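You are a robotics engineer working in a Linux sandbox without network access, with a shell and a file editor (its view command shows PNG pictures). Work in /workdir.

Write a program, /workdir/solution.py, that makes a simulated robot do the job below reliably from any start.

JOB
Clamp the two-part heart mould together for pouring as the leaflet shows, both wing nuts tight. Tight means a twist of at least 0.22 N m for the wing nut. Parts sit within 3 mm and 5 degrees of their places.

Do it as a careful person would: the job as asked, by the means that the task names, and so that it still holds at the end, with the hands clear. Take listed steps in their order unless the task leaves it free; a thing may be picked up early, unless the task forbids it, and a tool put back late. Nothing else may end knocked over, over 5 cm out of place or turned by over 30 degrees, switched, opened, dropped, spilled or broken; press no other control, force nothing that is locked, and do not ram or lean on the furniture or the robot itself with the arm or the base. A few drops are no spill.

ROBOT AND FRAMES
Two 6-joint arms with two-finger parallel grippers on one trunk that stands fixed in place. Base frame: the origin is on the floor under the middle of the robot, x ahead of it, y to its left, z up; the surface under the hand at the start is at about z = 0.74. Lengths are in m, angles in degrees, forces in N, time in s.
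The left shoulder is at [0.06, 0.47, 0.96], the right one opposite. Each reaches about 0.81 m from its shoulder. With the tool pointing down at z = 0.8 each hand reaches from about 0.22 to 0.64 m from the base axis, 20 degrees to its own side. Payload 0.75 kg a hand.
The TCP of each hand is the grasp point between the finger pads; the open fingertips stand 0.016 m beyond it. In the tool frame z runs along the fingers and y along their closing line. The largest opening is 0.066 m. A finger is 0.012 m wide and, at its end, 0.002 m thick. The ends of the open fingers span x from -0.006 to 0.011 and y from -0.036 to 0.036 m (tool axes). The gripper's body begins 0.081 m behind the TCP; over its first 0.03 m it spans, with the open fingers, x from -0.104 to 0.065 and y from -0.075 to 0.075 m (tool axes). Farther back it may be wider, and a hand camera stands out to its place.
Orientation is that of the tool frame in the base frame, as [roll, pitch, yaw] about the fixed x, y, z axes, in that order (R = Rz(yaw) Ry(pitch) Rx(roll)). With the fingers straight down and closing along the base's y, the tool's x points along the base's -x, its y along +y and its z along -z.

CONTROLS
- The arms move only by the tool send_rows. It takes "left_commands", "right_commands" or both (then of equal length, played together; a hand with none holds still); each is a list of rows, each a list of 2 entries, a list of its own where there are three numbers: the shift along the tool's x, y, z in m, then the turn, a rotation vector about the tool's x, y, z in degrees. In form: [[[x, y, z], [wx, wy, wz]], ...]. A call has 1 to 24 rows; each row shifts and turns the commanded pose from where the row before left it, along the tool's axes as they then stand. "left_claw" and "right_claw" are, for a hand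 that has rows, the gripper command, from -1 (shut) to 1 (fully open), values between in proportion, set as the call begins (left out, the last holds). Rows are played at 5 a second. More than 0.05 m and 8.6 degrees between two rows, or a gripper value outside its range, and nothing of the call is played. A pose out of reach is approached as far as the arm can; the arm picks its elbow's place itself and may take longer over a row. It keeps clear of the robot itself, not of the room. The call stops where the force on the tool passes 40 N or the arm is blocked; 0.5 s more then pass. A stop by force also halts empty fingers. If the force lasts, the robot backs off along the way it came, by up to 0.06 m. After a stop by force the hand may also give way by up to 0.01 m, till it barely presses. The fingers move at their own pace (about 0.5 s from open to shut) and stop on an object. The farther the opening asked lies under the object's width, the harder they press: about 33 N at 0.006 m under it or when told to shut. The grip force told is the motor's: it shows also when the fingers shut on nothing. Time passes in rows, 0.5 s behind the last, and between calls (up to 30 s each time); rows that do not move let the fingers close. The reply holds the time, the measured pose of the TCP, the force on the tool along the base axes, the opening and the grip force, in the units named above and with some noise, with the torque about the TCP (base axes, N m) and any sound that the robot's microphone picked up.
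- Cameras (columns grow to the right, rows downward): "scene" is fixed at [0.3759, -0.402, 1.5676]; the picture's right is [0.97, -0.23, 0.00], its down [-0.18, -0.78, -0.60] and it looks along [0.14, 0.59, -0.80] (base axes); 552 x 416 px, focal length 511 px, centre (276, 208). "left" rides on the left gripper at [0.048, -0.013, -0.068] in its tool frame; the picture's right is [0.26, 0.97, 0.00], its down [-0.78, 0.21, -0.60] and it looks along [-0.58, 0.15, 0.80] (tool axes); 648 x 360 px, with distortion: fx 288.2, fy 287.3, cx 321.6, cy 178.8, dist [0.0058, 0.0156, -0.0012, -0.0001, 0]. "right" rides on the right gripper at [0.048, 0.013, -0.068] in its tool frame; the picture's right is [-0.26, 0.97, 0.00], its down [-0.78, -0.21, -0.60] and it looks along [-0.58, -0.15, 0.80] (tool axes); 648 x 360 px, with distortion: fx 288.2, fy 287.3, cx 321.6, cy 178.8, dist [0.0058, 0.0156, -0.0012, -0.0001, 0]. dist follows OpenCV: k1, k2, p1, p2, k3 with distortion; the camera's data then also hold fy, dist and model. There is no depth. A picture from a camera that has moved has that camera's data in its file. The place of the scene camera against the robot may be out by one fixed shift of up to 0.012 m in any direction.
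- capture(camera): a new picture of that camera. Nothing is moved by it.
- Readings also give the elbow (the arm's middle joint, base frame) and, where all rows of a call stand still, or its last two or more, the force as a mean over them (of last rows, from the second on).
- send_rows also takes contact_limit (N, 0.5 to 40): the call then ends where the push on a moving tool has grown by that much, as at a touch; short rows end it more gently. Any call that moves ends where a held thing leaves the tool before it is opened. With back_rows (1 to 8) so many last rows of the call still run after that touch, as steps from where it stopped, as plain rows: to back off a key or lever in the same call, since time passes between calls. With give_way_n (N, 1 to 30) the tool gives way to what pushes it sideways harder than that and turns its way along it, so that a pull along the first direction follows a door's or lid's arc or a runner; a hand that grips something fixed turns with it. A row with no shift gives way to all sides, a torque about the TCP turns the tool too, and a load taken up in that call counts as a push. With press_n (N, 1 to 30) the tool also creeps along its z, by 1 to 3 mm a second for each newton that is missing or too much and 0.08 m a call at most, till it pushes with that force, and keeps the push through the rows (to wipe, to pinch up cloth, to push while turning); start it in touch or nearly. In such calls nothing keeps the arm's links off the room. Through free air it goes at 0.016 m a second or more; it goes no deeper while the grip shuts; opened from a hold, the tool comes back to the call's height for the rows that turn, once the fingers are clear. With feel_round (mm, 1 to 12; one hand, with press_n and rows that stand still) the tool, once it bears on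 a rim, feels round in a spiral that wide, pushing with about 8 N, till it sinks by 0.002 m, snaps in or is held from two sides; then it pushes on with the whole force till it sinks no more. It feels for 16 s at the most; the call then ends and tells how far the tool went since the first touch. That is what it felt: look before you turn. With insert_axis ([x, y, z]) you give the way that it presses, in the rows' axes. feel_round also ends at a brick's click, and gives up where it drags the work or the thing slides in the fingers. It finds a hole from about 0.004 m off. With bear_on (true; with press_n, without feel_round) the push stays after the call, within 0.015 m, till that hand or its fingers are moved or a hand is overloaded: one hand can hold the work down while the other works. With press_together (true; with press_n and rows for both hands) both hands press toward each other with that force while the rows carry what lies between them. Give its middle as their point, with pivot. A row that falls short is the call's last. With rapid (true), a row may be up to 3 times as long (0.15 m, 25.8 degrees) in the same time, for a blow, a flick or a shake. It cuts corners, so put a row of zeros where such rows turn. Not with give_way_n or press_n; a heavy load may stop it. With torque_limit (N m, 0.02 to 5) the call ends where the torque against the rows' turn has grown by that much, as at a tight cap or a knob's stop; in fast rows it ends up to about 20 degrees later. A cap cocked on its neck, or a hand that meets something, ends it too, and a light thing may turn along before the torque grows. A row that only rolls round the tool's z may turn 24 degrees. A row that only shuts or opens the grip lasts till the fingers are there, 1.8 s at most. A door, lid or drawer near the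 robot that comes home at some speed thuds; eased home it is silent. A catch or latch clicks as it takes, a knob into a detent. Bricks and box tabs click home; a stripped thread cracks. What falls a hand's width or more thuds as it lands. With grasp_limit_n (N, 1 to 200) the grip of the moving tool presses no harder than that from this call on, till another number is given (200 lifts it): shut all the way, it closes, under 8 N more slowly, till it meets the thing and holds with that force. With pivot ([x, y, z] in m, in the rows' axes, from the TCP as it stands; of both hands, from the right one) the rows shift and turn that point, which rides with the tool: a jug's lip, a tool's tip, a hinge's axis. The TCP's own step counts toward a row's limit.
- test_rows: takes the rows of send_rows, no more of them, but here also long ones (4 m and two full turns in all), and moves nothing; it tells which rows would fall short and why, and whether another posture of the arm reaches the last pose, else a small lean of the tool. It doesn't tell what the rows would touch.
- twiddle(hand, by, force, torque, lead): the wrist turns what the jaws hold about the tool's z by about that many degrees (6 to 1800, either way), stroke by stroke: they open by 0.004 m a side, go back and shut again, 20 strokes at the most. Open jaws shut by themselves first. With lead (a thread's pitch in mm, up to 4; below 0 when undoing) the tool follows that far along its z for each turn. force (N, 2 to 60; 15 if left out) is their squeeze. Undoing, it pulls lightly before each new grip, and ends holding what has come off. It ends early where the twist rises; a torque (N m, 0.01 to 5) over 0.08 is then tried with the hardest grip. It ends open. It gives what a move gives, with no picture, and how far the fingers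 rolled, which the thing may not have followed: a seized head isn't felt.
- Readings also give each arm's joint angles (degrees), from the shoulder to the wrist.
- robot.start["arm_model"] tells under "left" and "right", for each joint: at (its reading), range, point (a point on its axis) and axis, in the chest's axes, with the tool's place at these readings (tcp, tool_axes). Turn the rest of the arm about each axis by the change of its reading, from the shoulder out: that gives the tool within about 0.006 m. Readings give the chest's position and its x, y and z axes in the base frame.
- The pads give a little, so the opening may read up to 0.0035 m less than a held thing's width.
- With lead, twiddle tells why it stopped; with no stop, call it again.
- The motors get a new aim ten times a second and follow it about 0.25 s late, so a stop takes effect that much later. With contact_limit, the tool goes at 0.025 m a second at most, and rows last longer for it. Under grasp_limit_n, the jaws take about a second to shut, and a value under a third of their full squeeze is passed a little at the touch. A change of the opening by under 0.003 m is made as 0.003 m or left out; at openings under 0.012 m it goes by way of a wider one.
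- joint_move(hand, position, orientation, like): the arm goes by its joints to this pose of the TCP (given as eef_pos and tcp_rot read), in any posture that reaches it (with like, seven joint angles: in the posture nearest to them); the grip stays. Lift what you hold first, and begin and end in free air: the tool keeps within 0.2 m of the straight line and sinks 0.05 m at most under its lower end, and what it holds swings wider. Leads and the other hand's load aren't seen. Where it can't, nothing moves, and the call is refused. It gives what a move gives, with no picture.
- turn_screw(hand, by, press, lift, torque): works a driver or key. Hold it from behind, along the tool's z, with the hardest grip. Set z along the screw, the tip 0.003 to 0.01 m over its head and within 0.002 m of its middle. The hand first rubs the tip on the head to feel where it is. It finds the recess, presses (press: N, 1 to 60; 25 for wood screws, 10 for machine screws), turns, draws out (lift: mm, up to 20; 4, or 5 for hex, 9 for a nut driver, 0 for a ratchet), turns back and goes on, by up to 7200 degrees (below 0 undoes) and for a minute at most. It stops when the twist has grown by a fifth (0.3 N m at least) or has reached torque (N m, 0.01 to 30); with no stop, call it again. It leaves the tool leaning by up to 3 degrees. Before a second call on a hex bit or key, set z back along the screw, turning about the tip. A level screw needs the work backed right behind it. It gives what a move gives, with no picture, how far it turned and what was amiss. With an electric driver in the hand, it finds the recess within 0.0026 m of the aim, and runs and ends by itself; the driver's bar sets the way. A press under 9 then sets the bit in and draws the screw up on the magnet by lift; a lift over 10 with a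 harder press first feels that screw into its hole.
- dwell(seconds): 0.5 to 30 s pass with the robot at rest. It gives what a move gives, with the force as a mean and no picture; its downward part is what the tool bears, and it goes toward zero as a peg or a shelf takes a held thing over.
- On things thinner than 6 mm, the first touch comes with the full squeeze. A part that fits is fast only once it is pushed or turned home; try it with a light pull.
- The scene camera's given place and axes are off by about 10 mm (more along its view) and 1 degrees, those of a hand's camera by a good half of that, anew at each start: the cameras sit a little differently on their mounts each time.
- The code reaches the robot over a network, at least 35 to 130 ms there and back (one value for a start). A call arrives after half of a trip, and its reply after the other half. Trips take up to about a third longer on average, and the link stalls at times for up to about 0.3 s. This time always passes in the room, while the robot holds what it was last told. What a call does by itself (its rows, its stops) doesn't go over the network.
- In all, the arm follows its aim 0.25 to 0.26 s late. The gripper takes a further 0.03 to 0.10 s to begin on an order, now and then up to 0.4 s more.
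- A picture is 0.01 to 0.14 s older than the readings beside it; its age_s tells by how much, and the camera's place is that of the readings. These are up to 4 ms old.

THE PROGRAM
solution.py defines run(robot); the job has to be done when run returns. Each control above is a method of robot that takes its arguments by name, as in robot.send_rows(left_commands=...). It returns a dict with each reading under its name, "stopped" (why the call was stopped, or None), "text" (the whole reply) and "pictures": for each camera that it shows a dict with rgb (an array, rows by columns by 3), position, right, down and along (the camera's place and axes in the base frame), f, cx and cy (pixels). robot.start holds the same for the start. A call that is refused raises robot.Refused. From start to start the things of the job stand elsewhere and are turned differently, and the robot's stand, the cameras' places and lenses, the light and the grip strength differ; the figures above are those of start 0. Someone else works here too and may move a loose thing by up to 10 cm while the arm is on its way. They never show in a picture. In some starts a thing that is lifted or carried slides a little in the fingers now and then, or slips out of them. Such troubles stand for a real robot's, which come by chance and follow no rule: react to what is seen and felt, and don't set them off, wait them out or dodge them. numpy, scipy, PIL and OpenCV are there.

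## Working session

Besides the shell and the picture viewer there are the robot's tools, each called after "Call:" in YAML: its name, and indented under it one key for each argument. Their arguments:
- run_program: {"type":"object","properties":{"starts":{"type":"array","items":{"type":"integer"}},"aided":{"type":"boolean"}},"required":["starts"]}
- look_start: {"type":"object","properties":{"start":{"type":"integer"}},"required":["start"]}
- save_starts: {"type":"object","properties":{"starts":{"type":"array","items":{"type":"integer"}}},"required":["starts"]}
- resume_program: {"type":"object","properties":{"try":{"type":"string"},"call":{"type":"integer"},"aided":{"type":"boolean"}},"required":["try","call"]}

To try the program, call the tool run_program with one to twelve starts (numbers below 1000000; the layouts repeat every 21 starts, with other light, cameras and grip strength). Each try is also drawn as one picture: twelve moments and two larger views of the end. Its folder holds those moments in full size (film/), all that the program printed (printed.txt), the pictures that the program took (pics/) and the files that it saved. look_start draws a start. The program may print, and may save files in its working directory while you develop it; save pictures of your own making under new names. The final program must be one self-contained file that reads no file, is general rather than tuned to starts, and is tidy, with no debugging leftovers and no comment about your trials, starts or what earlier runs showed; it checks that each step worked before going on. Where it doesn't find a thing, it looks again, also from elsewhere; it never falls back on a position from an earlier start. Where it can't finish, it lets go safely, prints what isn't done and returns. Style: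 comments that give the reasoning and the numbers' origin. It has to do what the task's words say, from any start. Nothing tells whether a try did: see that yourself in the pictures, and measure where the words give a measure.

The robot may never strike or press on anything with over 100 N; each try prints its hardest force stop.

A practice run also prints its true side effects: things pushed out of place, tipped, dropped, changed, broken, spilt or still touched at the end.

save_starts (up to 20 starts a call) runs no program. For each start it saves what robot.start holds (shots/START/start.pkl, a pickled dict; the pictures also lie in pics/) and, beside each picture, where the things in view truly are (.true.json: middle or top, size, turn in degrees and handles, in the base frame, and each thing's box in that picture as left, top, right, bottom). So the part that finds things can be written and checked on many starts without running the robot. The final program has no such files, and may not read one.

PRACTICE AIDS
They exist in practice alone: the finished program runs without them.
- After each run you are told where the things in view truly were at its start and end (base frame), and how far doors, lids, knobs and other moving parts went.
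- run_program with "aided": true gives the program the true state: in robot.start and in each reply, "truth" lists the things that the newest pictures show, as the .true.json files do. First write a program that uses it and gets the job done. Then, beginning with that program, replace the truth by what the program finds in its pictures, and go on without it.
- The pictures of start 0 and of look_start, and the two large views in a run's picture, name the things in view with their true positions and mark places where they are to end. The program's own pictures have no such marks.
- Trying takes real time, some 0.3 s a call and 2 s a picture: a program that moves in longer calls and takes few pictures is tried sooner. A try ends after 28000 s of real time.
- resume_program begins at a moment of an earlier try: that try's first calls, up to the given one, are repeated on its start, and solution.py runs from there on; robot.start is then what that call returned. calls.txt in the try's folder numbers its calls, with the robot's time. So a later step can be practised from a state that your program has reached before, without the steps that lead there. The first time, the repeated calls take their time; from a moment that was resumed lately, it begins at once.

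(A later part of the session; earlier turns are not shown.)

```bash
cd /workdir/dev; cat src/f_arm.py wrap.py
```

```text
# ---------------------------------------------------------------- moving an arm

class Trouble(Exception):
    """A step did not work out. The job looks again and tries it anew."""


class Refusal(Trouble):
    """The robot would not make a move."""


DOWN = np.array([0, 0, -1.0])


def tool_reading(reply, hand):
    return frame(reply[hand + "_eef_pos"], Rotation.from_euler("xyz", reply[hand + "_tcp_rot"], degrees=True).as_matrix())


def camera_reading(data):
    return frame(data["position"], Rotation.from_matrix(np.c_[data["right"], data["down"], data["along"]]).as_matrix())


def shoulder_of(start, hand):
    return shift(*np.round(np.add(start["arm_model"][hand]["point"][1], start["chest position"]), 3))


def mount_of(start, hand):
    return inv(tool_reading(start, hand)) @ camera_reading(start["pictures"][hand])


def across(way, length):
    """Weights for the errors that count on a line of approach. A turn about it counts at a lever of `length`."""
    weights = np.zeros((6, 6))
    weights[:3, :3], weights[3:, 3:] = np.eye(3) - np.outer(way, way), length * np.outer(way, way) + 0.005 * np.eye(3)
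    return weights


class Arm:
    """Drives one arm by its joints, with the sag and the friction of each joint allowed for."""

    def __init__(self, robot, world, hand):
        self.robot, self.world, self.hand = robot, world, hand
        self.shoulder, self.mount = shoulder_of(robot.start, hand), mount_of(robot.start, hand)
        self.mirror = np.array([-1, 1, 1, -1, 1, -1] if hand == "left" else [1] * 6)  # how the readings count each joint
        self.read(robot.start)
        self.command = self.q

    @property
    def q(self):
        return self.world.q[self.hand]

    @property
    def tool(self):
        return self.world.where(self.hand)

    @property
    def width(self):
        return self.world.opening[self.hand]

    def band(self, q):
        return friction_band(q, 0.2 * (self.world.held(self.hand) in SOFT))

    def locate(self, tool):
        """The pose readings are finer than those of the joints, so the joint angles are taken from them."""
        q = inverse(inv(self.shoulder) @ tool)[0]
        if self.reply[self.hand + "_joint angles"][5] < 0:
            q = q * [1, 1, 1, 1, -1, 1] - np.pi * np.sign(q) * [0, 0, 0, 1, 0, 1]
        self.world.moved(self.hand, q)

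    def read(self, reply):
        self.reply = reply
        self.locate(tool_reading(reply, self.hand))
        self.world.opening[self.hand] = reply[self.hand + "_grip_width"]

    def call(self, control, **arguments):
        """Gives whether the call ran to its end."""
        try:
            self.read(getattr(self.robot, control)(**arguments))
        except self.robot.Refused as refusal:
            note("REFUSED", refusal, deg(self.q), arguments)  #D
            raise Refusal(f"{control} was refused: {refusal}") from refusal
        stopped = self.reply["stopped"]
        if stopped:
            note("STOP", stopped)  #D
            self.command = self.q
            if "passed its limit" in stopped:
                raise Trouble("the hand met something")
        return not stopped

    def aim(self, command, parts=2):
        """A long move that the robot refuses may still be possible in parts."""
        T, like = self.shoulder @ forward(command), np.insert(deg(command) * self.mirror, 2, 0)
        before, self.command = self.command, command
        try:
            return self.call("joint_move", hand=self.hand, position=T[:3, 3].tolist(), like=like.tolist(),
                             orientation=Rotation.from_matrix(T[:3, :3]).as_euler("xyz", degrees=True).tolist())
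        except Refusal:
            self.command = before
            if parts == 0:
                self.world.shunned += [(self.hand, command)] * 3
                raise
            self.aim((before + command) / 2, parts - 1)
            return self.aim(command, parts - 1)

    def roll(self, angle, opening, pace=23, **limits):
        """Set the fingers, then turn the last joint alone by so many degrees, `pace` of them in a row."""
        count = min(int(np.ceil(abs(angle) / pace)), 21)
        rows = [[[0, 0, 0], [0, 0, 0]]] * 3 + [[[0, 0, 0], [0, 0, angle / max(count, 1)]]] * count
        self.command = self.command + rad([0, 0, 0, 0, 0, angle])
        claw = float(np.clip(2 * opening / WIDEST - 1, -1, 1))
        return self.call("send_rows", **{self.hand + "_commands": rows, self.hand + "_claw": claw}, **limits)

    def grip(self, opening):
        if abs(self.width - opening) > 0.002:
            self.roll(0, opening)

    def look(self, survey=False):
        """Gives the names of the things that a new picture shows."""
        self.call("dwell", seconds=0.5)  # the soft joints settle only after a move has returned
        data = self.robot.capture(camera=self.hand)["pictures"][self.hand]
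        self.locate(camera_reading(data) @ inv(self.mount))
        return self.world.see(self.hand, data, survey)

    def goto(self, q):
        """A joint that is to move is sent to the edge of its friction band, the others keep their strain."""
        middle, half = self.band(q)
        way, strained = q - self.q, np.clip(self.command - self.q - middle, -half, half)
        return self.aim(q + middle + np.where(np.abs(way) > rad(0.04), np.sign(way) * half, strained))

    def joints(self, tool):
        """Joint angles for a pose in free air, drawn toward the shoulder and kept within the joints' ranges."""
        toward = np.r_[self.shoulder[:2, 3] - tool[:2, 3], 0]
        q, reach = self.world.joints_for(self.hand, shift(*np.outer(toward / np.linalg.norm(toward), np.arange(0, 0.2, 0.002))) @ tool)
        q = q[np.argmax((reach < 0.599) & (q[:, 1] < rad(68.5)))]
        return np.clip(q, rad([-170, -100, 5, -170, 3, -171]), rad([170, 68.5, 172, 170, 123, 171]))

    def travel(self, goal):
        """Go to a pose by the lowest way that clears everything, since a slip from low down does no harm."""
        relief, name = Relief(self.world), self.world.held(self.hand)
        load = apply(self.world.pose[name], bulk(kind_of(name))) if name else np.zeros((0, 3))
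        ways, start, end = [], self.q, self.joints(goal)
        for up, down in sorted(itertools.product([0, 0.03, 0.06, 0.1, 0.15, 0.22], repeat=2), key=sum):
            way = [start] + [self.joints(raised(T, dz)) for T, dz in ((self.tool, up), (goal, down)) if dz] + [end]
            legs = [relief.gap_in_passing(self.world.tool_at(self.hand, np.linspace(a, b, 25)), self.width, load)
                    for a, b in zip(way, way[1:])]
            gap = legs[1 if up else 0].min()
            if not up and not down and np.abs(end - start).max() < rad(12):  # a short step needs no more room than its ends have
                gap += max(0, 0.015 - min(legs[0][0], legs[0][-1]))
            ways.append((min(gap, 0.012), way))
            if gap >= 0.012:
                break
        gap, way = max(ways, key=lambda w: w[0])
        note("travel", len(way) - 1, round(gap, 3))  #D
        for q in way[1:]:
            self.goto(q)

    def withdraw(self, way, distances):
        """Move along a straight line. A short first step takes up the joints' slack, which would bend the line."""
        start = self.tool
        for distance in distances:
            self.goto(self.joints(shift(*way * distance) @ start))

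    def miss(self, goal, point, q=None):
        """Shift of a point of the tool from where the goal has it, and the tool's turn from the goal's."""
        return difference(self.world.tool_at(self.hand, self.q if q is None else q) @ shift(*point), goal @ shift(*point))

    def solve(self, goal, point, joints, weights):
        """The joint angles that come nearest to the goal when only some joints move."""
        q = self.q.copy()
        for _ in range(3):
            error = weights @ self.miss(goal, point, q)
            J = np.array([weights @ self.miss(goal, point, q + 1e-5 * np.eye(6)[j]) - error for j in joints]).T / 1e-5
            q[joints] -= np.linalg.lstsq(J, error, rcond=None)[0]
        return q

    def steer(self, goal, point):
        """The waist sticks and slips by a millimetre, so the wrist makes up for its small errors."""
        q = self.joints(goal)
        if abs(q[0] - self.q[0]) < rad(0.22) and np.abs(q - self.q).max() < rad(5):
            q = np.clip(self.solve(goal, point, [1, 2, 3, 4, 5], np.diag([1, 1, 1, 0.02, 0.02, 0.02])), q - rad(3), q + rad(3))
        self.goto(q)

    def align(self, goal, point, way, tolerance, length=0.0):
        """Bring a point of the tool onto its line of approach. The wrist's joints have the finest steps."""
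        weights = across(way, length)
        trace = []  #D
        for _ in range(6):
            miss = self.miss(goal, point)
            error = np.linalg.norm(weights @ miss)
            trace.append(round(error / MM, 1))  #D
            if error < tolerance:
                break
            if error > 0.003 or np.linalg.norm(miss[3:]) > rad(2):
                self.steer(shift(*way * (miss[:3] @ way)) @ goal, point)
            else:
                self.aim(self.command + self.solve(goal, point, [3, 4, 5], weights) - self.q)
        note("  align", trace)  #D

    def advance(self, goal, point, way, step, within=0.001, nudges=1):
        """Close in on a pose along a line, in measured steps. Gives the distance left where something stops the tool.

        Sent far beyond an obstacle, the soft wrist would give way sideways. So a stalled arm is only
        nudged down, by about 2 N.
        """
        stalls, left = 0, -self.miss(goal, point)[:3] @ way
        trace = []  #D
        while left > within and stalls <= nudges:
            if stalls:
                self.aim(self.command + rad([0, 0.22, 0.12, 0, 0, 0]))
            else:
                self.steer(shift(*way * min(step - left, 0)) @ goal, point)
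            before, left = left, -self.miss(goal, point)[:3] @ way
            stalls = stalls + 1 if before - left < 0.0006 else 0
            trace.append(tuple((self.miss(goal, point)[:3] / MM).round(1).tolist()))  #D
        note("  advance", trace)  #D
        return left

    def settle(self, goal, point, length, within, least, most):
        """Lower a part until it bears. Where that is on a rim, the wrist drags it to and fro until it drops in."""
        def sink():
            return self.advance(raised(goal, -0.0035), point, DOWN, 0.003, nudges=0) - 0.0035

        left, drag, k = sink(), 0.001, 0
        while k < least or left > within and k < most:
            k += 1
            # Steps by the golden angle cross the middle each time, and cover a disc of 2 mm radius evenly.
            aside, start = 0.00055 * np.sqrt(k) * np.array([np.cos(2.4 * k), np.sin(2.4 * k)]), self.miss(goal, point)[:2]
            way, spin = aside - start, 0.001 * np.sin(1.5 * k) / length if length else 0
            pulled = np.r_[aside + drag * way / np.linalg.norm(way), 0, 0, 0, spin]
            q = self.solve(nudged(goal @ shift(*point), pulled) @ shift(*-point), point, [3, 4, 5], across(DOWN, length))
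            middle, half = self.band(q)
            self.aim(np.r_[self.command[:3] + rad([0, 0.015, 0]), (q + middle + np.sign(q - self.q) * half)[3:]])
            miss, before = self.miss(goal, point), left
            # The wrist yields about 1 mm to a newton, so it has to aim beyond the spot by as much as the rim drags.
            left, drag = miss[2], np.clip(drag + 0.6 * (aside - miss[:2]) @ way / np.linalg.norm(way), 0, 0.0035)
            note("  feel", aside / MM, miss[:3] / MM, round(drag / MM, 1))  #D
            if before - left > 0.001:
                left = sink()
        if k:  # take the wrist's strain off the part
            self.aim(np.r_[self.command[:3], (self.q + self.band(self.q)[0])[3:]])
        return left


# ---- development wrapper
import pickle, time, traceback, base64, copy, zlib
np.set_printoptions(precision=2, suppress=True, linewidth=200)
OUT = open('out.txt', 'w'); DEV = dict(n=0, t=0, truth={}, log=[], sees=[], t0=time.time())
NAME = {'clamp base': 'base', 'pink mould half': 'pink', 'blue mould half': 'blue', 'clamp bar': 'bar', 'parts block': 'block', 'pouring funnel': 'funnel', 'wing nut': 'nut', 'core pin': 'pin'}
CEN = dict(base=34.5, pink=10, blue=9, bar=4, block=10, funnel=25, nut=10.5, pin=17)
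def note(*a):
    _note(*a)
    if a and a[0]=='TROUBLE':
        DEV['tr']=DEV.get('tr',0)+1
        if DEV['tr']>MAXTR: raise KeyboardInterrupt
    if DEV['n']>MAXN and a[0]!='END': raise KeyboardInterrupt
def _note(*a): print(f"{DEV['n']:4d}", *[[round(float(x), 2) for x in v] if isinstance(v, list) and v and isinstance(v[0], float) else v for v in a], file=OUT, flush=True)
def state(job):
    views, job.world.views = job.world.views, []; pic = job.world.__dict__.pop('picture', None)
    s = dict(job={k: (None if k == 'route' else v) for k, v in job.__dict__.items() if k not in ('arms', 'world')}, world=job.world.__dict__, n=DEV['n'],
             arms={h: {k: ({a: b for a, b in v.items() if a not in ('pictures', 'truth', 'arm_model')} if k == 'reply' else v) for k, v in a.__dict__.items() if k not in ('robot', 'world')} for h, a in job.arms.items()})
    s = pickle.dumps(s); job.world.views = views; return zlib.compress(s)
def checkpoint(job, label):
    note('=====', label, f"t={DEV['t']} real={time.time() - DEV['t0']:.0f}"); open(f"cp_{DEV['n']}.pkl", 'wb').write(state(job))
    if label == STOP_AT: raise KeyboardInterrupt
class Rec:
    def __init__(s, robot): s.r = robot; s.start = robot.start; s.Refused = robot.Refused
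    def __getattr__(s, name):
        def f(**k):
            rep = getattr(s.r, name)(**k); DEV['n'] += 1; DEV['t'] = rep.get('t', DEV['t'])
            if 'truth' in rep and name == 'capture': DEV['truth'] = rep['truth']
            ex = [l for l in rep['text'].split('\n') if not l.startswith(('t:', 'left_', 'right_', 'chest', 'left j', 'right j', 'taken', 'stopped'))]
            if ex: note('  TEXT', ex)
            DEV['log'].append((DEV['n'], name, k, {a: b for a, b in rep.items() if a not in ('pictures', 'text')}))
            return rep
        return f
def errors(W, names):
    out = {}
    for n in names:
        k = kind_of(n); C = [t for t in DEV['truth'] if NAME.get(t['name']) == k]
        if not C or not W.knows(n): continue
        T = W.where(n); c = apply(T, np.array([[0, 0, CEN[k] * MM]]))[0]; t = min(C, key=lambda t: np.linalg.norm(c - t['centre']))
        out[n] = np.r_[(c - t['centre']) * 1e3, 0 if k in ROUND else (deg(np.arctan2(T[1, 0], T[0, 0])) - t['yaw'] + 90) % 180 - 90, deg(np.arccos(min(T[2, 2], 1))) - t['tilt']]
    return out
_see = World.see
def see(W, hand, data, survey=False):
    before = pickle.dumps({k: v for k, v in W.__dict__.items() if k not in ('views', 'bare', 'clutter', 'picture')})
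    shown = _see(W, hand, data, survey); pic = W.picture; n = DEV['n']
    DEV['sees'].append((n, hand, before, {**data, 'rgb': cv2.imencode('.png', data['rgb'])[1]}, DEV['truth']))
    sc = 1.5; im = cv2.resize(np.clip(pic.rgb[..., ::-1] * (.6 + .4 * pic.clear[..., None]), 0, 255).astype(np.uint8), None, fx=sc, fy=sc, interpolation=cv2.INTER_CUBIC)
    for m, s in pic.sightings.items():
        if s.count:
            for u, w in zip(*s.marks): cv2.circle(im, tuple(np.round(((u + .5) * sc - .5) * 8).astype(int)), 7, (0, 255, 0) if w > .5 else (0, 0, 255), -1, cv2.LINE_AA, 3)
            u = s.marks[0].mean(0) * sc; cv2.putText(im, f'{m} {s.support:.2f}', (int(u[0]) - 20, int(u[1]) - 15), 0, .6, (0, 255, 255) if s.trusted() else (0, 0, 255), 2)
    cv2.putText(im, f'{n} {hand}', (4, 22), 0, .8, (255, 255, 255), 2); cv2.imwrite(f'v{n:04d}.jpg', im, [cv2.IMWRITE_JPEG_QUALITY, 88])
    E = errors(W, shown); F = (W.watched, SEATS[W.watched].host) if W.watched else ()
    note('  see', hand[0], ' '.join(f"{m}{'' if s.trusted() else '!'}{'^' if W.parent.get(m) in HANDS else ''}:{s.support:.2f}/{s.count}" + (str(E[m].round(1)) if m in E and (m in F or np.abs(E[m][:3]).max() > 12) else '') for m, s in pic.sightings.items() if s.count and (m in F or survey or not s.trusted() and s.count > 30)))
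    return shown
World.see = see
def run(robot):
    r = Rec(robot)
    try:
        if RESUME is None: job = Job(r)
        else:
            s = pickle.loads(zlib.decompress(base64.b64decode(RESUME))); job = Job.__new__(Job); job.__dict__ = s['job']; job.world = World.__new__(World); job.world.__dict__ = s['world']; job.arms = {}; DEV['n'] = s['n']
            for h in HANDS: a = job.arms[h] = Arm.__new__(Arm); a.__dict__ = s['arms'][h]; a.robot, a.world = r, job.world
        MAIN(job)
    except KeyboardInterrupt: pass
    except Exception: note(traceback.format_exc()); print(traceback.format_exc()[-300:])
    finally:
        note('END', f"t={DEV['t']} real={time.time() - DEV['t0']:.0f}"); pickle.dump(DEV['log'], open('log.pkl', 'wb')); pickle.dump(DEV['sees'], open('sees.pkl', 'wb'))
def MAIN(job): job.run()
```

Call:
run_program:
  starts: [11,13,17,4,7,14,15,16,19,0,9,18]
  aided: true

```text
start 11: the program ran to its end; ended at 1011 s after 927 calls; force stops 0; side effects: none; picture: runs/035_start11/film.png
truly, at the start (base frame, m): clamp base middle [0.355, -0.049, 0.774], turned -2.0 degrees; pink mould half middle [0.386, 0.21, 0.75], turned -65.0 degrees; core pin middle [0.555, -0.235, 0.765], turned -108.0 degrees; core pin middle [0.542, -0.273, 0.765], turned -108.0 degrees; blue mould half middle [0.582, 0.161, 0.749], turned -79.0 degrees; clamp bar middle [0.64, -0.089, 0.756], turned -60.0 degrees; pouring funnel middle [0.519, -0.097, 0.765], turned 137.0 degrees; wing nut middle [0.451, -0.277, 0.748], turned -62.0 degrees; wing nut middle [0.68, -0.271, 0.748], turned 127.0 degrees; parts block middle [0.54, -0.277, 0.75], turned -108.0 degrees; clamp bar rest middle [0.64, -0.089, 0.746], turned -60.0 degrees
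truly, at the end (base frame, m): clamp base middle [0.354, -0.05, 0.774], turned -2.0 degrees; pink mould half middle [0.355, -0.05, 0.762], turned 177.0 degrees; core pin middle [0.386, -0.051, 0.772], turned 117.0 degrees; core pin middle [0.324, -0.049, 0.772], turned -63.0 degrees; blue mould half middle [0.355, -0.051, 0.781], turned -3.0 degrees; clamp bar middle [0.354, -0.05, 0.794], turned 177.0 degrees; pouring funnel middle [0.355, -0.05, 0.805], turned 147.0 degrees; wing nut middle [0.432, -0.053, 0.808], turned 107.0 degrees; wing nut middle [0.276, -0.047, 0.808], turned -52.0 degrees; cottage roof slab middle [0.514, 0.383, 0.754], turned 90.0 degrees; cottage ridge beam middle [0.514, 0.31, 0.746], turned -90.0 degrees; parts block middle [0.54, -0.277, 0.75], turned -108.0 degrees

start 13: the program ran to its end; ended at 1017 s after 823 calls; force stops 0; side effects: none; picture: runs/035_start13/film.png
truly, at the start (base frame, m): clamp base middle [0.514, 0.022, 0.774], turned -102.0 degrees; pink mould half middle [0.45, 0.191, 0.75], turned 10.0 degrees; core pin middle [0.529, -0.233, 0.765], turned -87.0 degrees; core pin middle [0.531, -0.273, 0.765], turned -87.0 degrees; blue mould half middle [0.596, 0.22, 0.749], turned 99.0 degrees; clamp bar middle [0.647, -0.066, 0.756], turned -75.0 degrees; pouring funnel middle [0.365, -0.132, 0.765], turned 170.0 degrees; wing nut middle [0.599, -0.305, 0.748], turned -99.0 degrees; wing nut middle [0.451, -0.209, 0.748], turned 173.0 degrees; cottage ridge beam middle [0.514, 0.36, 0.746], turned -90.0 degrees; parts block middle [0.531, -0.278, 0.75], turned -87.0 degrees; cottage roof slab middle [0.514, 0.433, 0.754], turned 90.0 degrees
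truly, at the end (base frame, m): clamp base middle [0.515, 0.022, 0.774], turned -102.0 degrees; pink mould half middle [0.515, 0.023, 0.762], turned 78.0 degrees; blue mould half middle [0.516, 0.025, 0.781], turned 78.0 degrees; clamp bar middle [0.515, 0.023, 0.794], turned -102.0 degrees; pouring funnel middle [0.515, 0.024, 0.805], turned -163.0 degrees; wing nut middle [0.531, 0.099, 0.808], turned 141.0 degrees; wing nut middle [0.499, -0.054, 0.808], turned 128.0 degrees; cottage roof slab middle [0.514, 0.433, 0.754], turned 90.0 degrees; cottage ridge beam middle [0.514, 0.36, 0.746], turned -90.0 degrees; parts block middle [0.53, -0.278, 0.75], turned -86.0 degrees

start 17: the program ran to its end; ended at 966 s after 796 calls; force stops 0; side effects: none; picture: runs/035_start17/film.png
truly, at the start (base frame, m): clamp base middle [0.444, -0.038, 0.774], turned 107.0 degrees; pink mould half middle [0.428, 0.147, 0.75], turned 28.0 degrees; core pin middle [0.689, -0.201, 0.765], turned -86.0 degrees; core pin middle [0.691, -0.241, 0.765], turned -86.0 degrees; blue mould half middle [0.68, 0.208, 0.749], turned 59.0 degrees; clamp bar middle [0.652, -0.054, 0.756], turned -74.0 degrees; pouring funnel middle [0.489, -0.223, 0.765], turned -154.0 degrees; wing nut middle [0.415, -0.376, 0.748], turned 61.0 degrees; wing nut middle [0.41, -0.271, 0.748], turned 93.0 degrees; parts block middle [0.692, -0.246, 0.75], turned -86.0 degrees; clamp bar rest middle [0.652, -0.054, 0.746], turned -74.0 degrees; cottage ridge beam middle [0.564, 0.36, 0.746], turned -90.0 degrees
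truly, at the end (base frame, m): clamp base middle [0.444, -0.039, 0.774], turned 106.0 degrees; pink mould half middle [0.443, -0.039, 0.762], turned 106.0 degrees; blue mould half middle [0.444, -0.038, 0.781], turned 106.0 degrees; clamp bar middle [0.444, -0.038, 0.794], turned -74.0 degrees; pouring funnel middle [0.445, -0.038, 0.805], turned -138.0 degrees; wing nut middle [0.465, -0.114, 0.808], turned 167.0 degrees; wing nut middle [0.422, 0.036, 0.808], turned 122.0 degrees; cottage roof slab middle [0.564, 0.433, 0.754], turned 90.0 degrees; cottage ridge beam middle [0.564, 0.36, 0.746], turned -90.0 degrees; cottage roof slab middle [0.564, 0.512, 0.754], turned -90.0 degrees

start 4: the program ran to its end; ended at 897 s after 749 calls; force stops 0; side effects: none; picture: runs/035_start4/film.png
truly, at the start (base frame, m): clamp base middle [0.362, -0.111, 0.774], turned 174.0 degrees; pink mould half middle [0.449, 0.196, 0.75], turned -87.0 degrees; blue mould half middle [0.576, 0.112, 0.749], turned 131.0 degrees; clamp bar middle [0.622, -0.165, 0.756], turned -81.0 degrees; pouring funnel middle [0.389, -0.241, 0.765], turned -139.0 degrees; wing nut middle [0.43, 0.02, 0.748], turned 6.0 degrees; wing nut middle [0.513, -0.383, 0.748], turned -99.0 degrees; parts block middle [0.518, -0.265, 0.75], turned -77.0 degrees; clamp bar rest middle [0.622, -0.165, 0.746], turned -81.0 degrees; cottage ridge beam middle [0.514, 0.31, 0.746], turned -90.0 degrees
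truly, at the end (base frame, m): clamp base middle [0.36, -0.112, 0.774], turned 173.0 degrees; pink mould half middle [0.36, -0.111, 0.762], turned -7.0 degrees; core pin middle [0.33, -0.107, 0.772], turned 151.0 degrees; blue mould half middle [0.361, -0.111, 0.781], turned 173.0 degrees; clamp bar middle [0.361, -0.111, 0.794], turned -7.0 degrees; pouring funnel middle [0.36, -0.11, 0.805], turned -118.0 degrees; wing nut middle [0.438, -0.121, 0.808], turned -93.0 degrees; wing nut middle [0.283, -0.103, 0.808], turned -176.0 degrees; cottage roof slab middle [0.514, 0.462, 0.754], turned -90.0 degrees; cottage roof slab middle [0.514, 0.383, 0.754], turned 90.0 degrees; cottage ridge beam middle [0.514, 0.31, 0.746], turned -90.0 degrees; parts block middle [0.518, -0.265, 0.75], turned -77.0 degrees; cottage base middle [0.519, 0.597, 0.752], turned -90.0 degrees

start 7: the program ran to its end; ended at 915 s after 782 calls; force stops 0; side effects: none; picture: runs/035_start7/film.png
truly, at the start (base frame, m): clamp base middle [0.418, -0.045, 0.774], turned -172.0 degrees; pink mould half middle [0.37, 0.135, 0.75], turned -149.0 degrees; core pin middle [0.579, -0.237, 0.765], turned -90.0 degrees; core pin middle [0.579, -0.277, 0.765], turned -90.0 degrees; blue mould half middle [0.595, 0.164, 0.749], turned 116.0 degrees; clamp bar middle [0.623, -0.094, 0.756], turned -124.0 degrees; pouring funnel middle [0.43, -0.352, 0.765], turned 59.0 degrees; wing nut middle [0.657, -0.341, 0.748], turned 27.0 degrees; wing nut middle [0.443, -0.162, 0.748], turned -89.0 degrees; parts block middle [0.579, -0.282, 0.75], turned -90.0 degrees; clamp bar rest middle [0.623, -0.094, 0.746], turned -124.0 degrees; cottage ridge beam middle [0.514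, 0.311, 0.746], turned -90.0 degrees; cottage roof slab middle [0.514, 0.383, 0.754], turned 90.0 degrees
truly, at the end (base frame, m): clamp base middle [0.418, -0.045, 0.774], turned -172.0 degrees; pink mould half middle [0.419, -0.044, 0.762], turned -172.0 degrees; core pin middle [0.388, -0.049, 0.772], turned -52.0 degrees; blue mould half middle [0.419, -0.044, 0.781], turned 8.0 degrees; pouring funnel middle [0.419, -0.044, 0.805], turned -24.0 degrees; cottage roof slab middle [0.514, 0.463, 0.754], turned -90.0 degrees; cottage roof slab middle [0.514, 0.383, 0.754], turned 90.0 degrees; cottage ridge beam middle [0.514, 0.311, 0.746], turned -90.0 degrees; cottage base middle [0.519, 0.598, 0.752], turned -90.0 degrees; parts block middle [0.579, -0.282, 0.75], turned -90.0 degrees

start 14: the program ran to its end; ended at 1128 s after 945 calls; force stops 0; side effects: none; picture: runs/035_start14/film.png
truly, at the start (base frame, m): clamp base middle [0.429, 0.015, 0.774], turned 142.0 degrees; pink mould half middle [0.439, 0.228, 0.75], turned 42.0 degrees; core pin middle [0.633, -0.181, 0.765], turned -95.0 degrees; core pin middle [0.629, -0.22, 0.765], turned -95.0 degrees; blue mould half middle [0.598, 0.239, 0.749], turned 85.0 degrees; clamp bar middle [0.618, 0.02, 0.756], turned -69.0 degrees; pouring funnel middle [0.452, -0.275, 0.765], turned 13.0 degrees; wing nut middle [0.526, -0.221, 0.748], turned 55.0 degrees; wing nut middle [0.408, -0.173, 0.748], turned 25.0 degrees; clamp bar rest middle [0.618, 0.02, 0.746], turned -69.0 degrees; cottage ridge beam middle [0.514, 0.36, 0.746], turned -90.0 degrees
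truly, at the end (base frame, m): clamp base middle [0.43, 0.015, 0.774], turned 141.0 degrees; pink mould half middle [0.43, 0.015, 0.762], turned -39.0 degrees; blue mould half middle [0.431, 0.015, 0.781], turned 141.0 degrees; clamp bar middle [0.429, 0.015, 0.794], turned -39.0 degrees; wing nut middle [0.369, 0.064, 0.808], turned 147.0 degrees; wing nut middle [0.491, -0.033, 0.808], turned 121.0 degrees; cottage ridge beam middle [0.514, 0.36, 0.746], turned -90.0 degrees; cottage roof slab middle [0.514, 0.433, 0.754], turned 90.0 degrees; cottage roof slab middle [0.514, 0.512, 0.754], turned -90.0 degrees; cottage roof heart middle [0.649, 0.372, 0.764], turned -90.0 degrees; cottage base middle [0.519, 0.647, 0.752], turned -90.0 degrees; cottage chimney middle [0.649, 0.447, 0.756], turned -90.0 degrees; battery tea light middle [0.649, 0.518, 0.759], turned -90.0 degrees
            ~~~~~~~~~^^^^^^^^^^
  File "solution.py", line 1810, in step
    self.survey([SEATS[part].host, part])
    ~~~~~~~~~~~^^^^^^^^^^^^^^^^^^^^^^^^^^
  File "solution.py", line 1505, in survey
    raise Unfinished("can't find " + ", ".join(missing()))
<run_path>.Unfinished: can't find funnel

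start 15: the program ran to its end; ended at 973 s after 784 calls; force stops 0; side effects: none; picture: runs/035_start15/film.png
truly, at the start (base frame, m): clamp base middle [0.363, -0.055, 0.774], turned -49.0 degrees; pink mould half middle [0.449, 0.139, 0.75], turned 90.0 degrees; core pin middle [0.634, -0.218, 0.765], turned -88.0 degrees; core pin middle [0.635, -0.258, 0.765], turned -88.0 degrees; blue mould half middle [0.579, 0.089, 0.749], turned -156.0 degrees; clamp bar middle [0.604, -0.076, 0.756], turned -87.0 degrees; pouring funnel middle [0.345, -0.281, 0.765], turned -82.0 degrees; wing nut middle [0.501, -0.177, 0.748], turned -9.0 degrees; wing nut middle [0.599, -0.395, 0.748], turned 91.0 degrees; clamp bar rest middle [0.604, -0.076, 0.746], turned -87.0 degrees; cottage ridge beam middle [0.514, 0.31, 0.746], turned -90.0 degrees; parts block middle [0.635, -0.263, 0.75], turned -88.0 degrees
truly, at the end (base frame, m): clamp base middle [0.362, -0.056, 0.774], turned -49.0 degrees; pink mould half middle [0.362, -0.056, 0.762], turned 131.0 degrees; core pin middle [0.383, -0.079, 0.772], turned -79.0 degrees; core pin middle [0.342, -0.033, 0.772], turned -58.0 degrees; blue mould half middle [0.363, -0.056, 0.781], turned 131.0 degrees; clamp bar middle [0.362, -0.056, 0.794], turned 131.0 degrees; pouring funnel middle [0.363, -0.056, 0.805], turned -124.0 degrees; wing nut middle [0.311, 0.003, 0.808], turned 102.0 degrees; wing nut middle [0.414, -0.114, 0.808], turned -138.0 degrees

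start 16: the program ran to its end; ended at 957 s after 827 calls; force stops 0; side effects: none; picture: runs/035_start16/film.png
truly, at the start (base frame, m): clamp base middle [0.431, -0.055, 0.774], turned 174.0 degrees; pink mould half middle [0.325, 0.265, 0.75], turned -2.0 degrees; core pin middle [0.533, -0.214, 0.765], turned -89.0 degrees; blue mould half middle [0.558, 0.266, 0.749], turned -139.0 degrees; clamp bar middle [0.624, 0.011, 0.756], turned -79.0 degrees; pouring funnel middle [0.559, -0.353, 0.765], turned 66.0 degrees; wing nut middle [0.627, -0.181, 0.748], turned 127.0 degrees; wing nut middle [0.726, -0.24, 0.748], turned -56.0 degrees; parts block middle [0.533, -0.219, 0.75], turned -89.0 degrees; cottage ridge beam middle [0.514, 0.36, 0.746], turned -90.0 degrees; clamp bar rest middle [0.624, 0.011, 0.746], turned -79.0 degrees; cottage roof slab middle [0.514, 0.433, 0.754], turned 90.0 degrees
truly, at the end (base frame, m): clamp base middle [0.431, -0.055, 0.774], turned 174.0 degrees; pink mould half middle [0.432, -0.054, 0.762], turned 174.0 degrees; blue mould half middle [0.433, -0.053, 0.781], turned -7.0 degrees; clamp bar middle [0.432, -0.055, 0.794], turned 174.0 degrees; pouring funnel middle [0.432, -0.054, 0.805], turned 179.0 degrees; wing nut middle [0.354, -0.046, 0.808], turned 94.0 degrees; wing nut middle [0.509, -0.064, 0.808], turned -56.0 degrees; cottage roof slab middle [0.514, 0.433, 0.754], turned 90.0 degrees; cottage roof slab middle [0.514, 0.512, 0.754], turned -90.0 degrees; cottage ridge beam middle [0.514, 0.36, 0.746], turned -90.0 degrees; cottage base middle [0.519, 0.647, 0.752], turned -90.0 degrees; parts block middle [0.533, -0.219, 0.75], turned -90.0 degrees

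start 19: the program ran to its end; ended at 932 s after 795 calls; force stops 0; side effects: none; picture: runs/035_start19/film.png
truly, at the start (base frame, m): clamp base middle [0.363, -0.12, 0.774], turned 32.0 degrees; pink mould half middle [0.316, 0.07, 0.75], turned 165.0 degrees; core pin middle [0.616, -0.215, 0.765], turned -90.0 degrees; core pin middle [0.617, -0.255, 0.765], turned -90.0 degrees; blue mould half middle [0.492, 0.172, 0.749], turned 163.0 degrees; clamp bar middle [0.626, -0.009, 0.756], turned -97.0 degrees; pouring funnel middle [0.322, -0.256, 0.765], turned 6.0 degrees; wing nut middle [0.45, -0.365, 0.748], turned 49.0 degrees; wing nut middle [0.526, -0.276, 0.748], turned 176.0 degrees; clamp bar rest middle [0.626, -0.009, 0.746], turned -97.0 degrees; cottage ridge beam middle [0.514, 0.31, 0.746], turned -90.0 degrees; parts block middle [0.617, -0.26, 0.75], turned -90.0 degrees
truly, at the end (base frame, m): clamp base middle [0.363, -0.122, 0.774], turned 29.0 degrees; pink mould half middle [0.363, -0.122, 0.762], turned 28.0 degrees; blue mould half middle [0.364, -0.121, 0.781], turned 29.0 degrees; clamp bar middle [0.364, -0.122, 0.794], turned 29.0 degrees; pouring funnel middle [0.364, -0.121, 0.805], turned -13.0 degrees; wing nut middle [0.294, -0.159, 0.808], turned -171.0 degrees; wing nut middle [0.431, -0.085, 0.808], turned 108.0 degrees; cottage roof slab middle [0.514, 0.462, 0.754], turned -90.0 degrees; cottage roof slab middle [0.514, 0.383, 0.754], turned 90.0 degrees; cottage ridge beam middle [0.514, 0.31, 0.746], turned -90.0 degrees; cottage base middle [0.519, 0.597, 0.752], turned -90.0 degrees

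start 0: the program ran to its end; ended at 417 s after 429 calls; force stops 0; side effects: none; picture: runs/035_start0/film.png
truly, at the start (base frame, m): clamp base middle [0.487, 0.135, 0.774], turned -87.0 degrees; pink mould half middle [0.378, 0.087, 0.75], turned 82.0 degrees; core pin middle [0.553, -0.101, 0.765], turned -107.0 degrees; core pin middle [0.541, -0.139, 0.765], turned -107.0 degrees; blue mould half middle [0.559, 0.323, 0.749], turned 8.0 degrees; clamp bar middle [0.589, 0.068, 0.756], turned -93.0 degrees; pouring funnel middle [0.425, -0.075, 0.765], turned 125.0 degrees; wing nut middle [0.352, -0.028, 0.748], turned -154.0 degrees; wing nut middle [0.645, -0.176, 0.748], turned 172.0 degrees; parts block middle [0.54, -0.144, 0.75], turned -107.0 degrees; clamp bar rest middle [0.589, 0.068, 0.746], turned -93.0 degrees
truly, at the end (base frame, m): clamp base middle [0.487, 0.135, 0.774], turned -87.0 degrees; pink mould half middle [0.488, 0.135, 0.762], turned 93.0 degrees; blue mould half middle [0.488, 0.136, 0.781], turned -87.0 degrees; clamp bar middle [0.331, 0.263, 0.744], turned -166.0 degrees; pouring funnel middle [0.425, -0.075, 0.765], turned 125.0 degrees; wing nut middle [0.352, -0.028, 0.748], turned -154.0 degrees; wing nut middle [0.645, -0.176, 0.748], turned 172.0 degrees; parts block middle [0.543, -0.143, 0.75], turned -108.0 degrees; heart mould leaflet middle [0.817, 0.107, 0.873], turned -85.0 degrees; clamp bar rest middle [0.59, 0.067, 0.746], turned -94.0 degrees; cottage ridge beam middle [0.514, 0.51, 0.746], turned -90.0 degrees; cottage roof slab middle [0.514, 0.583, 0.754], turned 90.0 degrees; cottage roof slab middle [0.514, 0.662, 0.754], turned -90.0 degrees

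start 9: the program ran to its end; ended at 1054 s after 932 calls; force stops 0; side effects: none; picture: runs/035_start9/film.png
truly, at the start (base frame, m): clamp base middle [0.366, -0.091, 0.774], turned 55.0 degrees; pink mould half middle [0.451, 0.281, 0.75], turned 9.0 degrees; core pin middle [0.584, -0.073, 0.765], turned -93.0 degrees; core pin middle [0.582, -0.113, 0.765], turned -93.0 degrees; blue mould half middle [0.622, 0.274, 0.749], turned -175.0 degrees; clamp bar middle [0.533, 0.12, 0.756], turned -88.0 degrees; pouring funnel middle [0.511, -0.255, 0.765], turned 106.0 degrees; wing nut middle [0.369, 0.172, 0.748], turned 20.0 degrees; wing nut middle [0.506, -0.022, 0.748], turned -4.0 degrees; clamp bar rest middle [0.533, 0.12, 0.746], turned -88.0 degrees; parts block middle [0.582, -0.118, 0.75], turned -93.0 degrees
truly, at the end (base frame, m): clamp base middle [0.367, -0.092, 0.774], turned 54.0 degrees; pink mould half middle [0.368, -0.093, 0.762], turned -126.0 degrees; blue mould half middle [0.367, -0.093, 0.781], turned 54.0 degrees; clamp bar middle [0.367, -0.092, 0.794], turned 54.0 degrees; pouring funnel middle [0.367, -0.093, 0.805], turned 89.0 degrees; wing nut middle [0.413, -0.029, 0.808], turned 59.0 degrees; wing nut middle [0.322, -0.156, 0.808], turned -43.0 degrees; cottage ridge beam middle [0.514, 0.46, 0.746], turned -90.0 degrees; cottage roof slab middle [0.514, 0.533, 0.754], turned 90.0 degrees; cottage roof slab middle [0.514, 0.612, 0.754], turned -90.0 degrees

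start 18: the program ran to its end; ended at 952 s after 813 calls; force stops 0; side effects: none; picture: runs/035_start18/film.png
truly, at the start (base frame, m): clamp base middle [0.371, 0.219, 0.774], turned -163.0 degrees; pink mould half middle [0.416, 0.407, 0.75], turned -137.0 degrees; core pin middle [0.592, -0.046, 0.765], turned -82.0 degrees; core pin middle [0.597, -0.085, 0.765], turned -82.0 degrees; blue mould half middle [0.658, 0.381, 0.749], turned 11.0 degrees; clamp bar middle [0.541, 0.187, 0.756], turned -86.0 degrees; pouring funnel middle [0.462, -0.154, 0.765], turned 116.0 degrees; wing nut middle [0.367, -0.062, 0.748], turned -170.0 degrees; wing nut middle [0.478, 0.112, 0.748], turned 98.0 degrees; cottage ridge beam middle [0.514, 0.51, 0.746], turned -90.0 degrees; clamp bar rest middle [0.541, 0.187, 0.746], turned -86.0 degrees; cottage roof slab middle [0.514, 0.583, 0.754], turned 90.0 degrees; parts block middle [0.598, -0.09, 0.75], turned -82.0 degrees; cottage roof heart middle [0.649, 0.522, 0.764], turned -90.0 degrees; cottage roof slab middle [0.514, 0.662, 0.754], turned -90.0 degrees; cottage chimney middle [0.649, 0.597, 0.756], turned -90.0 degrees
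truly, at the end (base frame, m): clamp base middle [0.371, 0.218, 0.774], turned -165.0 degrees; pink mould half middle [0.371, 0.218, 0.762], turned -165.0 degrees; blue mould half middle [0.372, 0.219, 0.781], turned -165.0 degrees; clamp bar middle [0.371, 0.219, 0.794], turned 15.0 degrees; pouring funnel middle [0.372, 0.219, 0.805], turned -67.0 degrees; wing nut middle [0.295, 0.198, 0.808], turned 128.0 degrees; wing nut middle [0.446, 0.239, 0.808], turned -77.0 degrees; cottage ridge beam middle [0.514, 0.51, 0.746], turned -90.0 degrees; cottage roof slab middle [0.514, 0.583, 0.754], turned 90.0 degrees; cottage roof slab middle [0.514, 0.662, 0.754], turned -90.0 degrees
```

```bash
cd /workdir/dev; cp -r src src_035; for s in 11 13 17 4 7 14 15 16 19 0 9 18; do echo "## $s"; grep -E "TROUBLE|END|Error|upset|passed" /workdir/runs/035_start$s/out.txt | cut -c1-120 | tr '\n' ';' | tr -s ' '; echo; done
```

```text
## 11
 308 TROUBLE blue does not go in; 926 END t=1011.1 real=1906;
## 13
 57 TROUBLE pink does not show; 66 TROUBLE pink is not where it was; 256 upset blue; 287 upset blue; 411 upset bar; 471 upset nut 1; 580 upset nut 2; 823 END t=1017.3 real=1881;
## 17
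 332 upset bar; 791 END t=965.6 real=1750;
## 4
 219 TROUBLE blue does not show; 225 TROUBLE blue is not where it was; 286 upset bar; 749 END t=897.3 real=1754;
## 7
 498 TROUBLE nut 2 has moved; 521 TROUBLE missed nut 2; 535 TROUBLE nut 2 is not where it was; 780 END t=915.5 real=1744;
## 14
 42 upset pink; 65 upset pink; 207 upset blue; 280 upset bar; 303 TROUBLE nut 1 slipped out; 693 upset funnel; 724 TROUBLE funnel slipped out; 762 TROUBLE funnel is out of reach; 764 TROUBLE funnel is not where it was; 798 TROUBLE funnel is out of reach; 800 TROUBLE funnel is not where it was; 942 END t=1127.5 real=2169;
## 15
 245 upset bar; 352 TROUBLE nut 1 does not show; 364 upset nut 1; 380 upset nut 1; 783 END t=972.6 real=1797;
## 16
 55 upset pink; 214 upset blue; 258 upset bar; 270 upset bar; 410 TROUBLE nut 1 has moved; 594 upset nut 2; 795 upset funnel; 817 upset funnel; 827 END t=957.1 real=1982;
## 19
 43 TROUBLE pink does not show; 55 TROUBLE pink is not where it was; 795 END t=932.2 real=1798;
## 0
 274 upset bar; 328 TROUBLE bar does not show; 340 TROUBLE bar is not where it was; 392 TROUBLE bar slipped out; 405 TROUBLE bar is out of reach; 415 TROUBLE bar is out of reach; 424 upset bar; 424 TROUBLE bar is out of reach; 429 TROUBLE bar is out of reach; 429 END t=416.6 real=642;
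## 9
 120 upset pin 1; 161 upset pin 1; 189 TROUBLE pin 1 does not go in; 262 TROUBLE pin 1 does not go in; 471 upset bar; 505 upset bar; 908 upset funnel; 932 END t=1054.4 real=1868;
## 18
 38 TROUBLE pink slipped out; 81 upset pink; 322 upset bar; 809 upset block; 813 END t=951.6 real=1695;
```

```bash
cd /workdir/dev; awk '$1>=680 && $1<=805' /workdir/runs/035_start14/out.txt | cut -c1-220
```

```text
 680   feel [-0.35  1.3 ] [ 1.15  3.49 15.03] 1.5
 681   feel [-0.67 -1.29] [-1.87 -1.05 13.71] 1.4
 682   advance [(0.0, 1.9, 17.2)]
 683   feel [1.46 0.53] [ 0.91  1.87 13.39] 2.2
 684   feel [-1.53  0.63] [-0.72 -0.64 13.03] 2.3
 685   feel [ 0.74 -1.58] [ 0.39  0.75 12.97] 3.2
 686   feel [0.55 1.74] [ 2.34  3.38 13.31] 2.1
 687   feel [-1.65 -0.96] [-1.14 -0.91 11.56] 2.3
 688   advance [(1.0, 3.0, 14.9)]
 689   feel [ 1.94 -0.42] [ 1.1   0.61 10.54] 3.0
 690   feel [-1.18  1.68] [ 0.15  0.64 10.33] 3.5
 693   upset funnel
 693   see r blue!:0.45/31 funnel^:0.66/136[-5.9 -2.4  0.4  0.  -0.2]
 693 left 10.3 proud 15.5
 696   advance [(0.0, 0.8, 0.9)]
 698   see r blue!:0.18/47 funnel^:0.77/138[-6.  -2.5 -0.1  0.  -0.2]
 699   advance [(-0.9, 1.1, 1.0)]
 700   align [1.5, 0.4]
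 704   advance [(1.4, 1.5, 21.3), (1.2, 1.0, 19.6), (0.3, 0.6, 17.3), (0.9, 2.0, 16.8)]
 705   feel [-0.41  0.37] [ 0.6   1.82 12.94] 2.1
 706   feel [ 0.07 -0.77] [-0.88  0.61 12.16] 2.8
 707   feel [0.58 0.76] [ 0.85  2.86 12.18] 2.5
 708   feel [-1.08 -0.19] [-2.08 -0.68 10.97] 1.9
 710   advance [(-1.6, 2.6, 13.6), (-0.7, 3.0, 13.3)]
 711   feel [ 1.04 -0.66] [-1.52  1.05  9.43] 3.5
 712   feel [-0.35  1.3 ] [1.18 3.02 9.57] 2.4
 713   feel [-0.67 -1.29] [-0.22 -0.77  9.3 ] 2.8
 714   feel [1.46 0.53] [2.59 1.59 9.51] 1.9
 715   feel [-1.53  0.63] [ 1.69 -0.24  8.88] 3.5
 716   feel [ 0.74 -1.58] [ 0.61 -2.91  9.01] 2.8
 717   feel [0.55 1.74] [2.93 0.55 8.64] 3.5
 718   feel [-1.65 -0.96] [-2.81 -1.1   7.04] 2.8
 720   advance [(-2.0, 1.8, 9.7), (-0.2, 3.6, 9.3)]
 721   feel [ 1.94 -0.42] [-1.64  2.55  4.19] 3.5
 723   advance [(-3.3, 1.9, 5.3), (-0.0, 3.7, 5.6)]
 724 TROUBLE funnel slipped out
 726 travel 1 0.012
 727 travel 1 0.012
 731   see l base!:0.42/72 pink!:0.41/82 blue:0.92/135[-5.9 -2.6  0.   0.2  0.2] bar:0.93/149 block:0.85/181 nut 1:0.76/38 nut 2:0.84/46
 731 travel 1 0.012
 732 travel 1 0.012
 734   TEXT ['heard: thud']
 736   see r base:0.81/69 pink!:0.16/33 blue:0.92/44[-5.9 -2.6  0.   0.2  0.2] bar:0.91/151 nut 1:0.77/24 nut 2:0.64/26
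 736 travel 1 0.012
 739   see r base!:0.54/18 bar:0.96/45 block:0.99/136 nut 1:0.76/30
 739 travel 1 0.012
 742   see r pink:0.86/36 blue:0.67/81[-6.  -2.6  0.   0.2  0.2] bar:0.91/68 block:0.97/141
 742 travel 1 0.012
 743 travel 1 0.012
 746   see l base:0.54/78 pink!:0.44/24 blue!:0.28/96 bar:0.80/138 nut 1!:0.29/13 nut 2:0.73/29
 746 travel 1 0.012
 749   see l base!:0.86/16 pink!:0.35/14 blue:0.95/29[-6.  -2.6  0.   0.2  0.2] bar:0.95/42 block:0.97/65 nut 1:0.66/26
 749 travel 1 0.012
 752   see l base:0.83/73 pink!:0.19/18 blue:0.92/117[-5.9 -2.6  0.   0.1  0.2] bar:0.92/178 nut 1:0.75/38 nut 2:0.79/43
 752 travel 1 0.012
 753 travel 1 0.012
 756   see r block:0.94/73
 756 travel 1 0.012
 759   see r base!:0.94/9 pink:0.70/60 blue:0.91/53[-6.  -2.5  0.   0.1  0.2] bar:0.92/28 block:0.99/79 nut 1!:0.61/16
 759 travel 1 0.012
 762   see r pink:0.97/24 blue:0.64/29[-6.  -2.5  0.   0.1  0.2] funnel:0.90/114[-6.6 -0.6  0.   0.  -0. ]
 762 route funnel left inf False [ 3.  0. 54.] 0.0
 762 TROUBLE funnel is out of reach
 764 TROUBLE funnel is not where it was
 764 travel 1 0.012
 765 travel 1 0.012
 768   see l base:0.69/33 pink!:0.09/32 blue:0.65/72[-5.9 -2.5  0.   0.1  0.2] bar:0.92/124 block:0.74/24 nut 2:0.67/30
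 768 travel 1 0.012
 769 travel 1 0.012
 772   see r base:0.79/70 pink!:0.15/34 blue:0.92/54[-6.  -2.5  0.   0.1  0.2] bar:0.92/156 nut 1:0.69/24 nut 2:0.65/26
 772 travel 1 0.012
 775   see r base!:0.56/17 blue!:0.12/8 bar:0.97/45 block:0.99/135 nut 1:0.75/30
 775 travel 1 0.012
 778   see r pink:0.95/30 blue:0.60/81[-6.  -2.5  0.   0.1  0.2] bar:0.93/71 block:0.98/141
 778 travel 1 0.012
 779 travel 1 0.012
 782   see l base:0.53/79 pink!:0.38/24 blue!:0.27/95 bar:0.78/137 nut 1!:0.33/13 nut 2:0.74/30
 782 travel 1 0.012
 785   see l base!:0.82/16 pink!:0.35/15 blue:0.97/28[-6.  -2.5  0.   0.1  0.2] bar:0.93/33 block:0.98/65 nut 1:0.62/27
 785 travel 1 0.012
 788   see l base:0.85/74 pink!:0.34/17 blue:0.93/120[-6.  -2.5  0.   0.1  0.2] bar:0.93/179 nut 1:0.66/39 nut 2:0.80/43
 788 travel 1 0.012
 789 travel 1 0.012
 792   see r block:0.96/74
 792 travel 1 0.012
 795   see r base!:0.96/9 pink:0.61/60 blue:0.91/53[-6.  -2.5  0.   0.1  0.2] bar:0.92/29 block:0.99/79 nut 1!:0.62/16
 795 travel 1 0.012
 798   see r pink:0.96/23 blue:0.59/29[-6.  -2.5  0.   0.1  0.2] funnel:0.89/114[-6.5 -0.6 -0.   0.  -0. ]
 798 route funnel left inf False [ 3.  0. 54.] 0.0
 798 TROUBLE funnel is out of reach
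 800 TROUBLE funnel is not where it was
 800 travel 1 0.012
 801 travel 1 0.012
 804   see l base:0.72/33 pink!:0.12/33 blue:0.62/63[-6.  -2.5  0.   0.1  0.2] bar:0.92/134 block:0.75/25 nut 2:0.70/30
 804 travel 1 0.012
 805 travel 1 0.012
```

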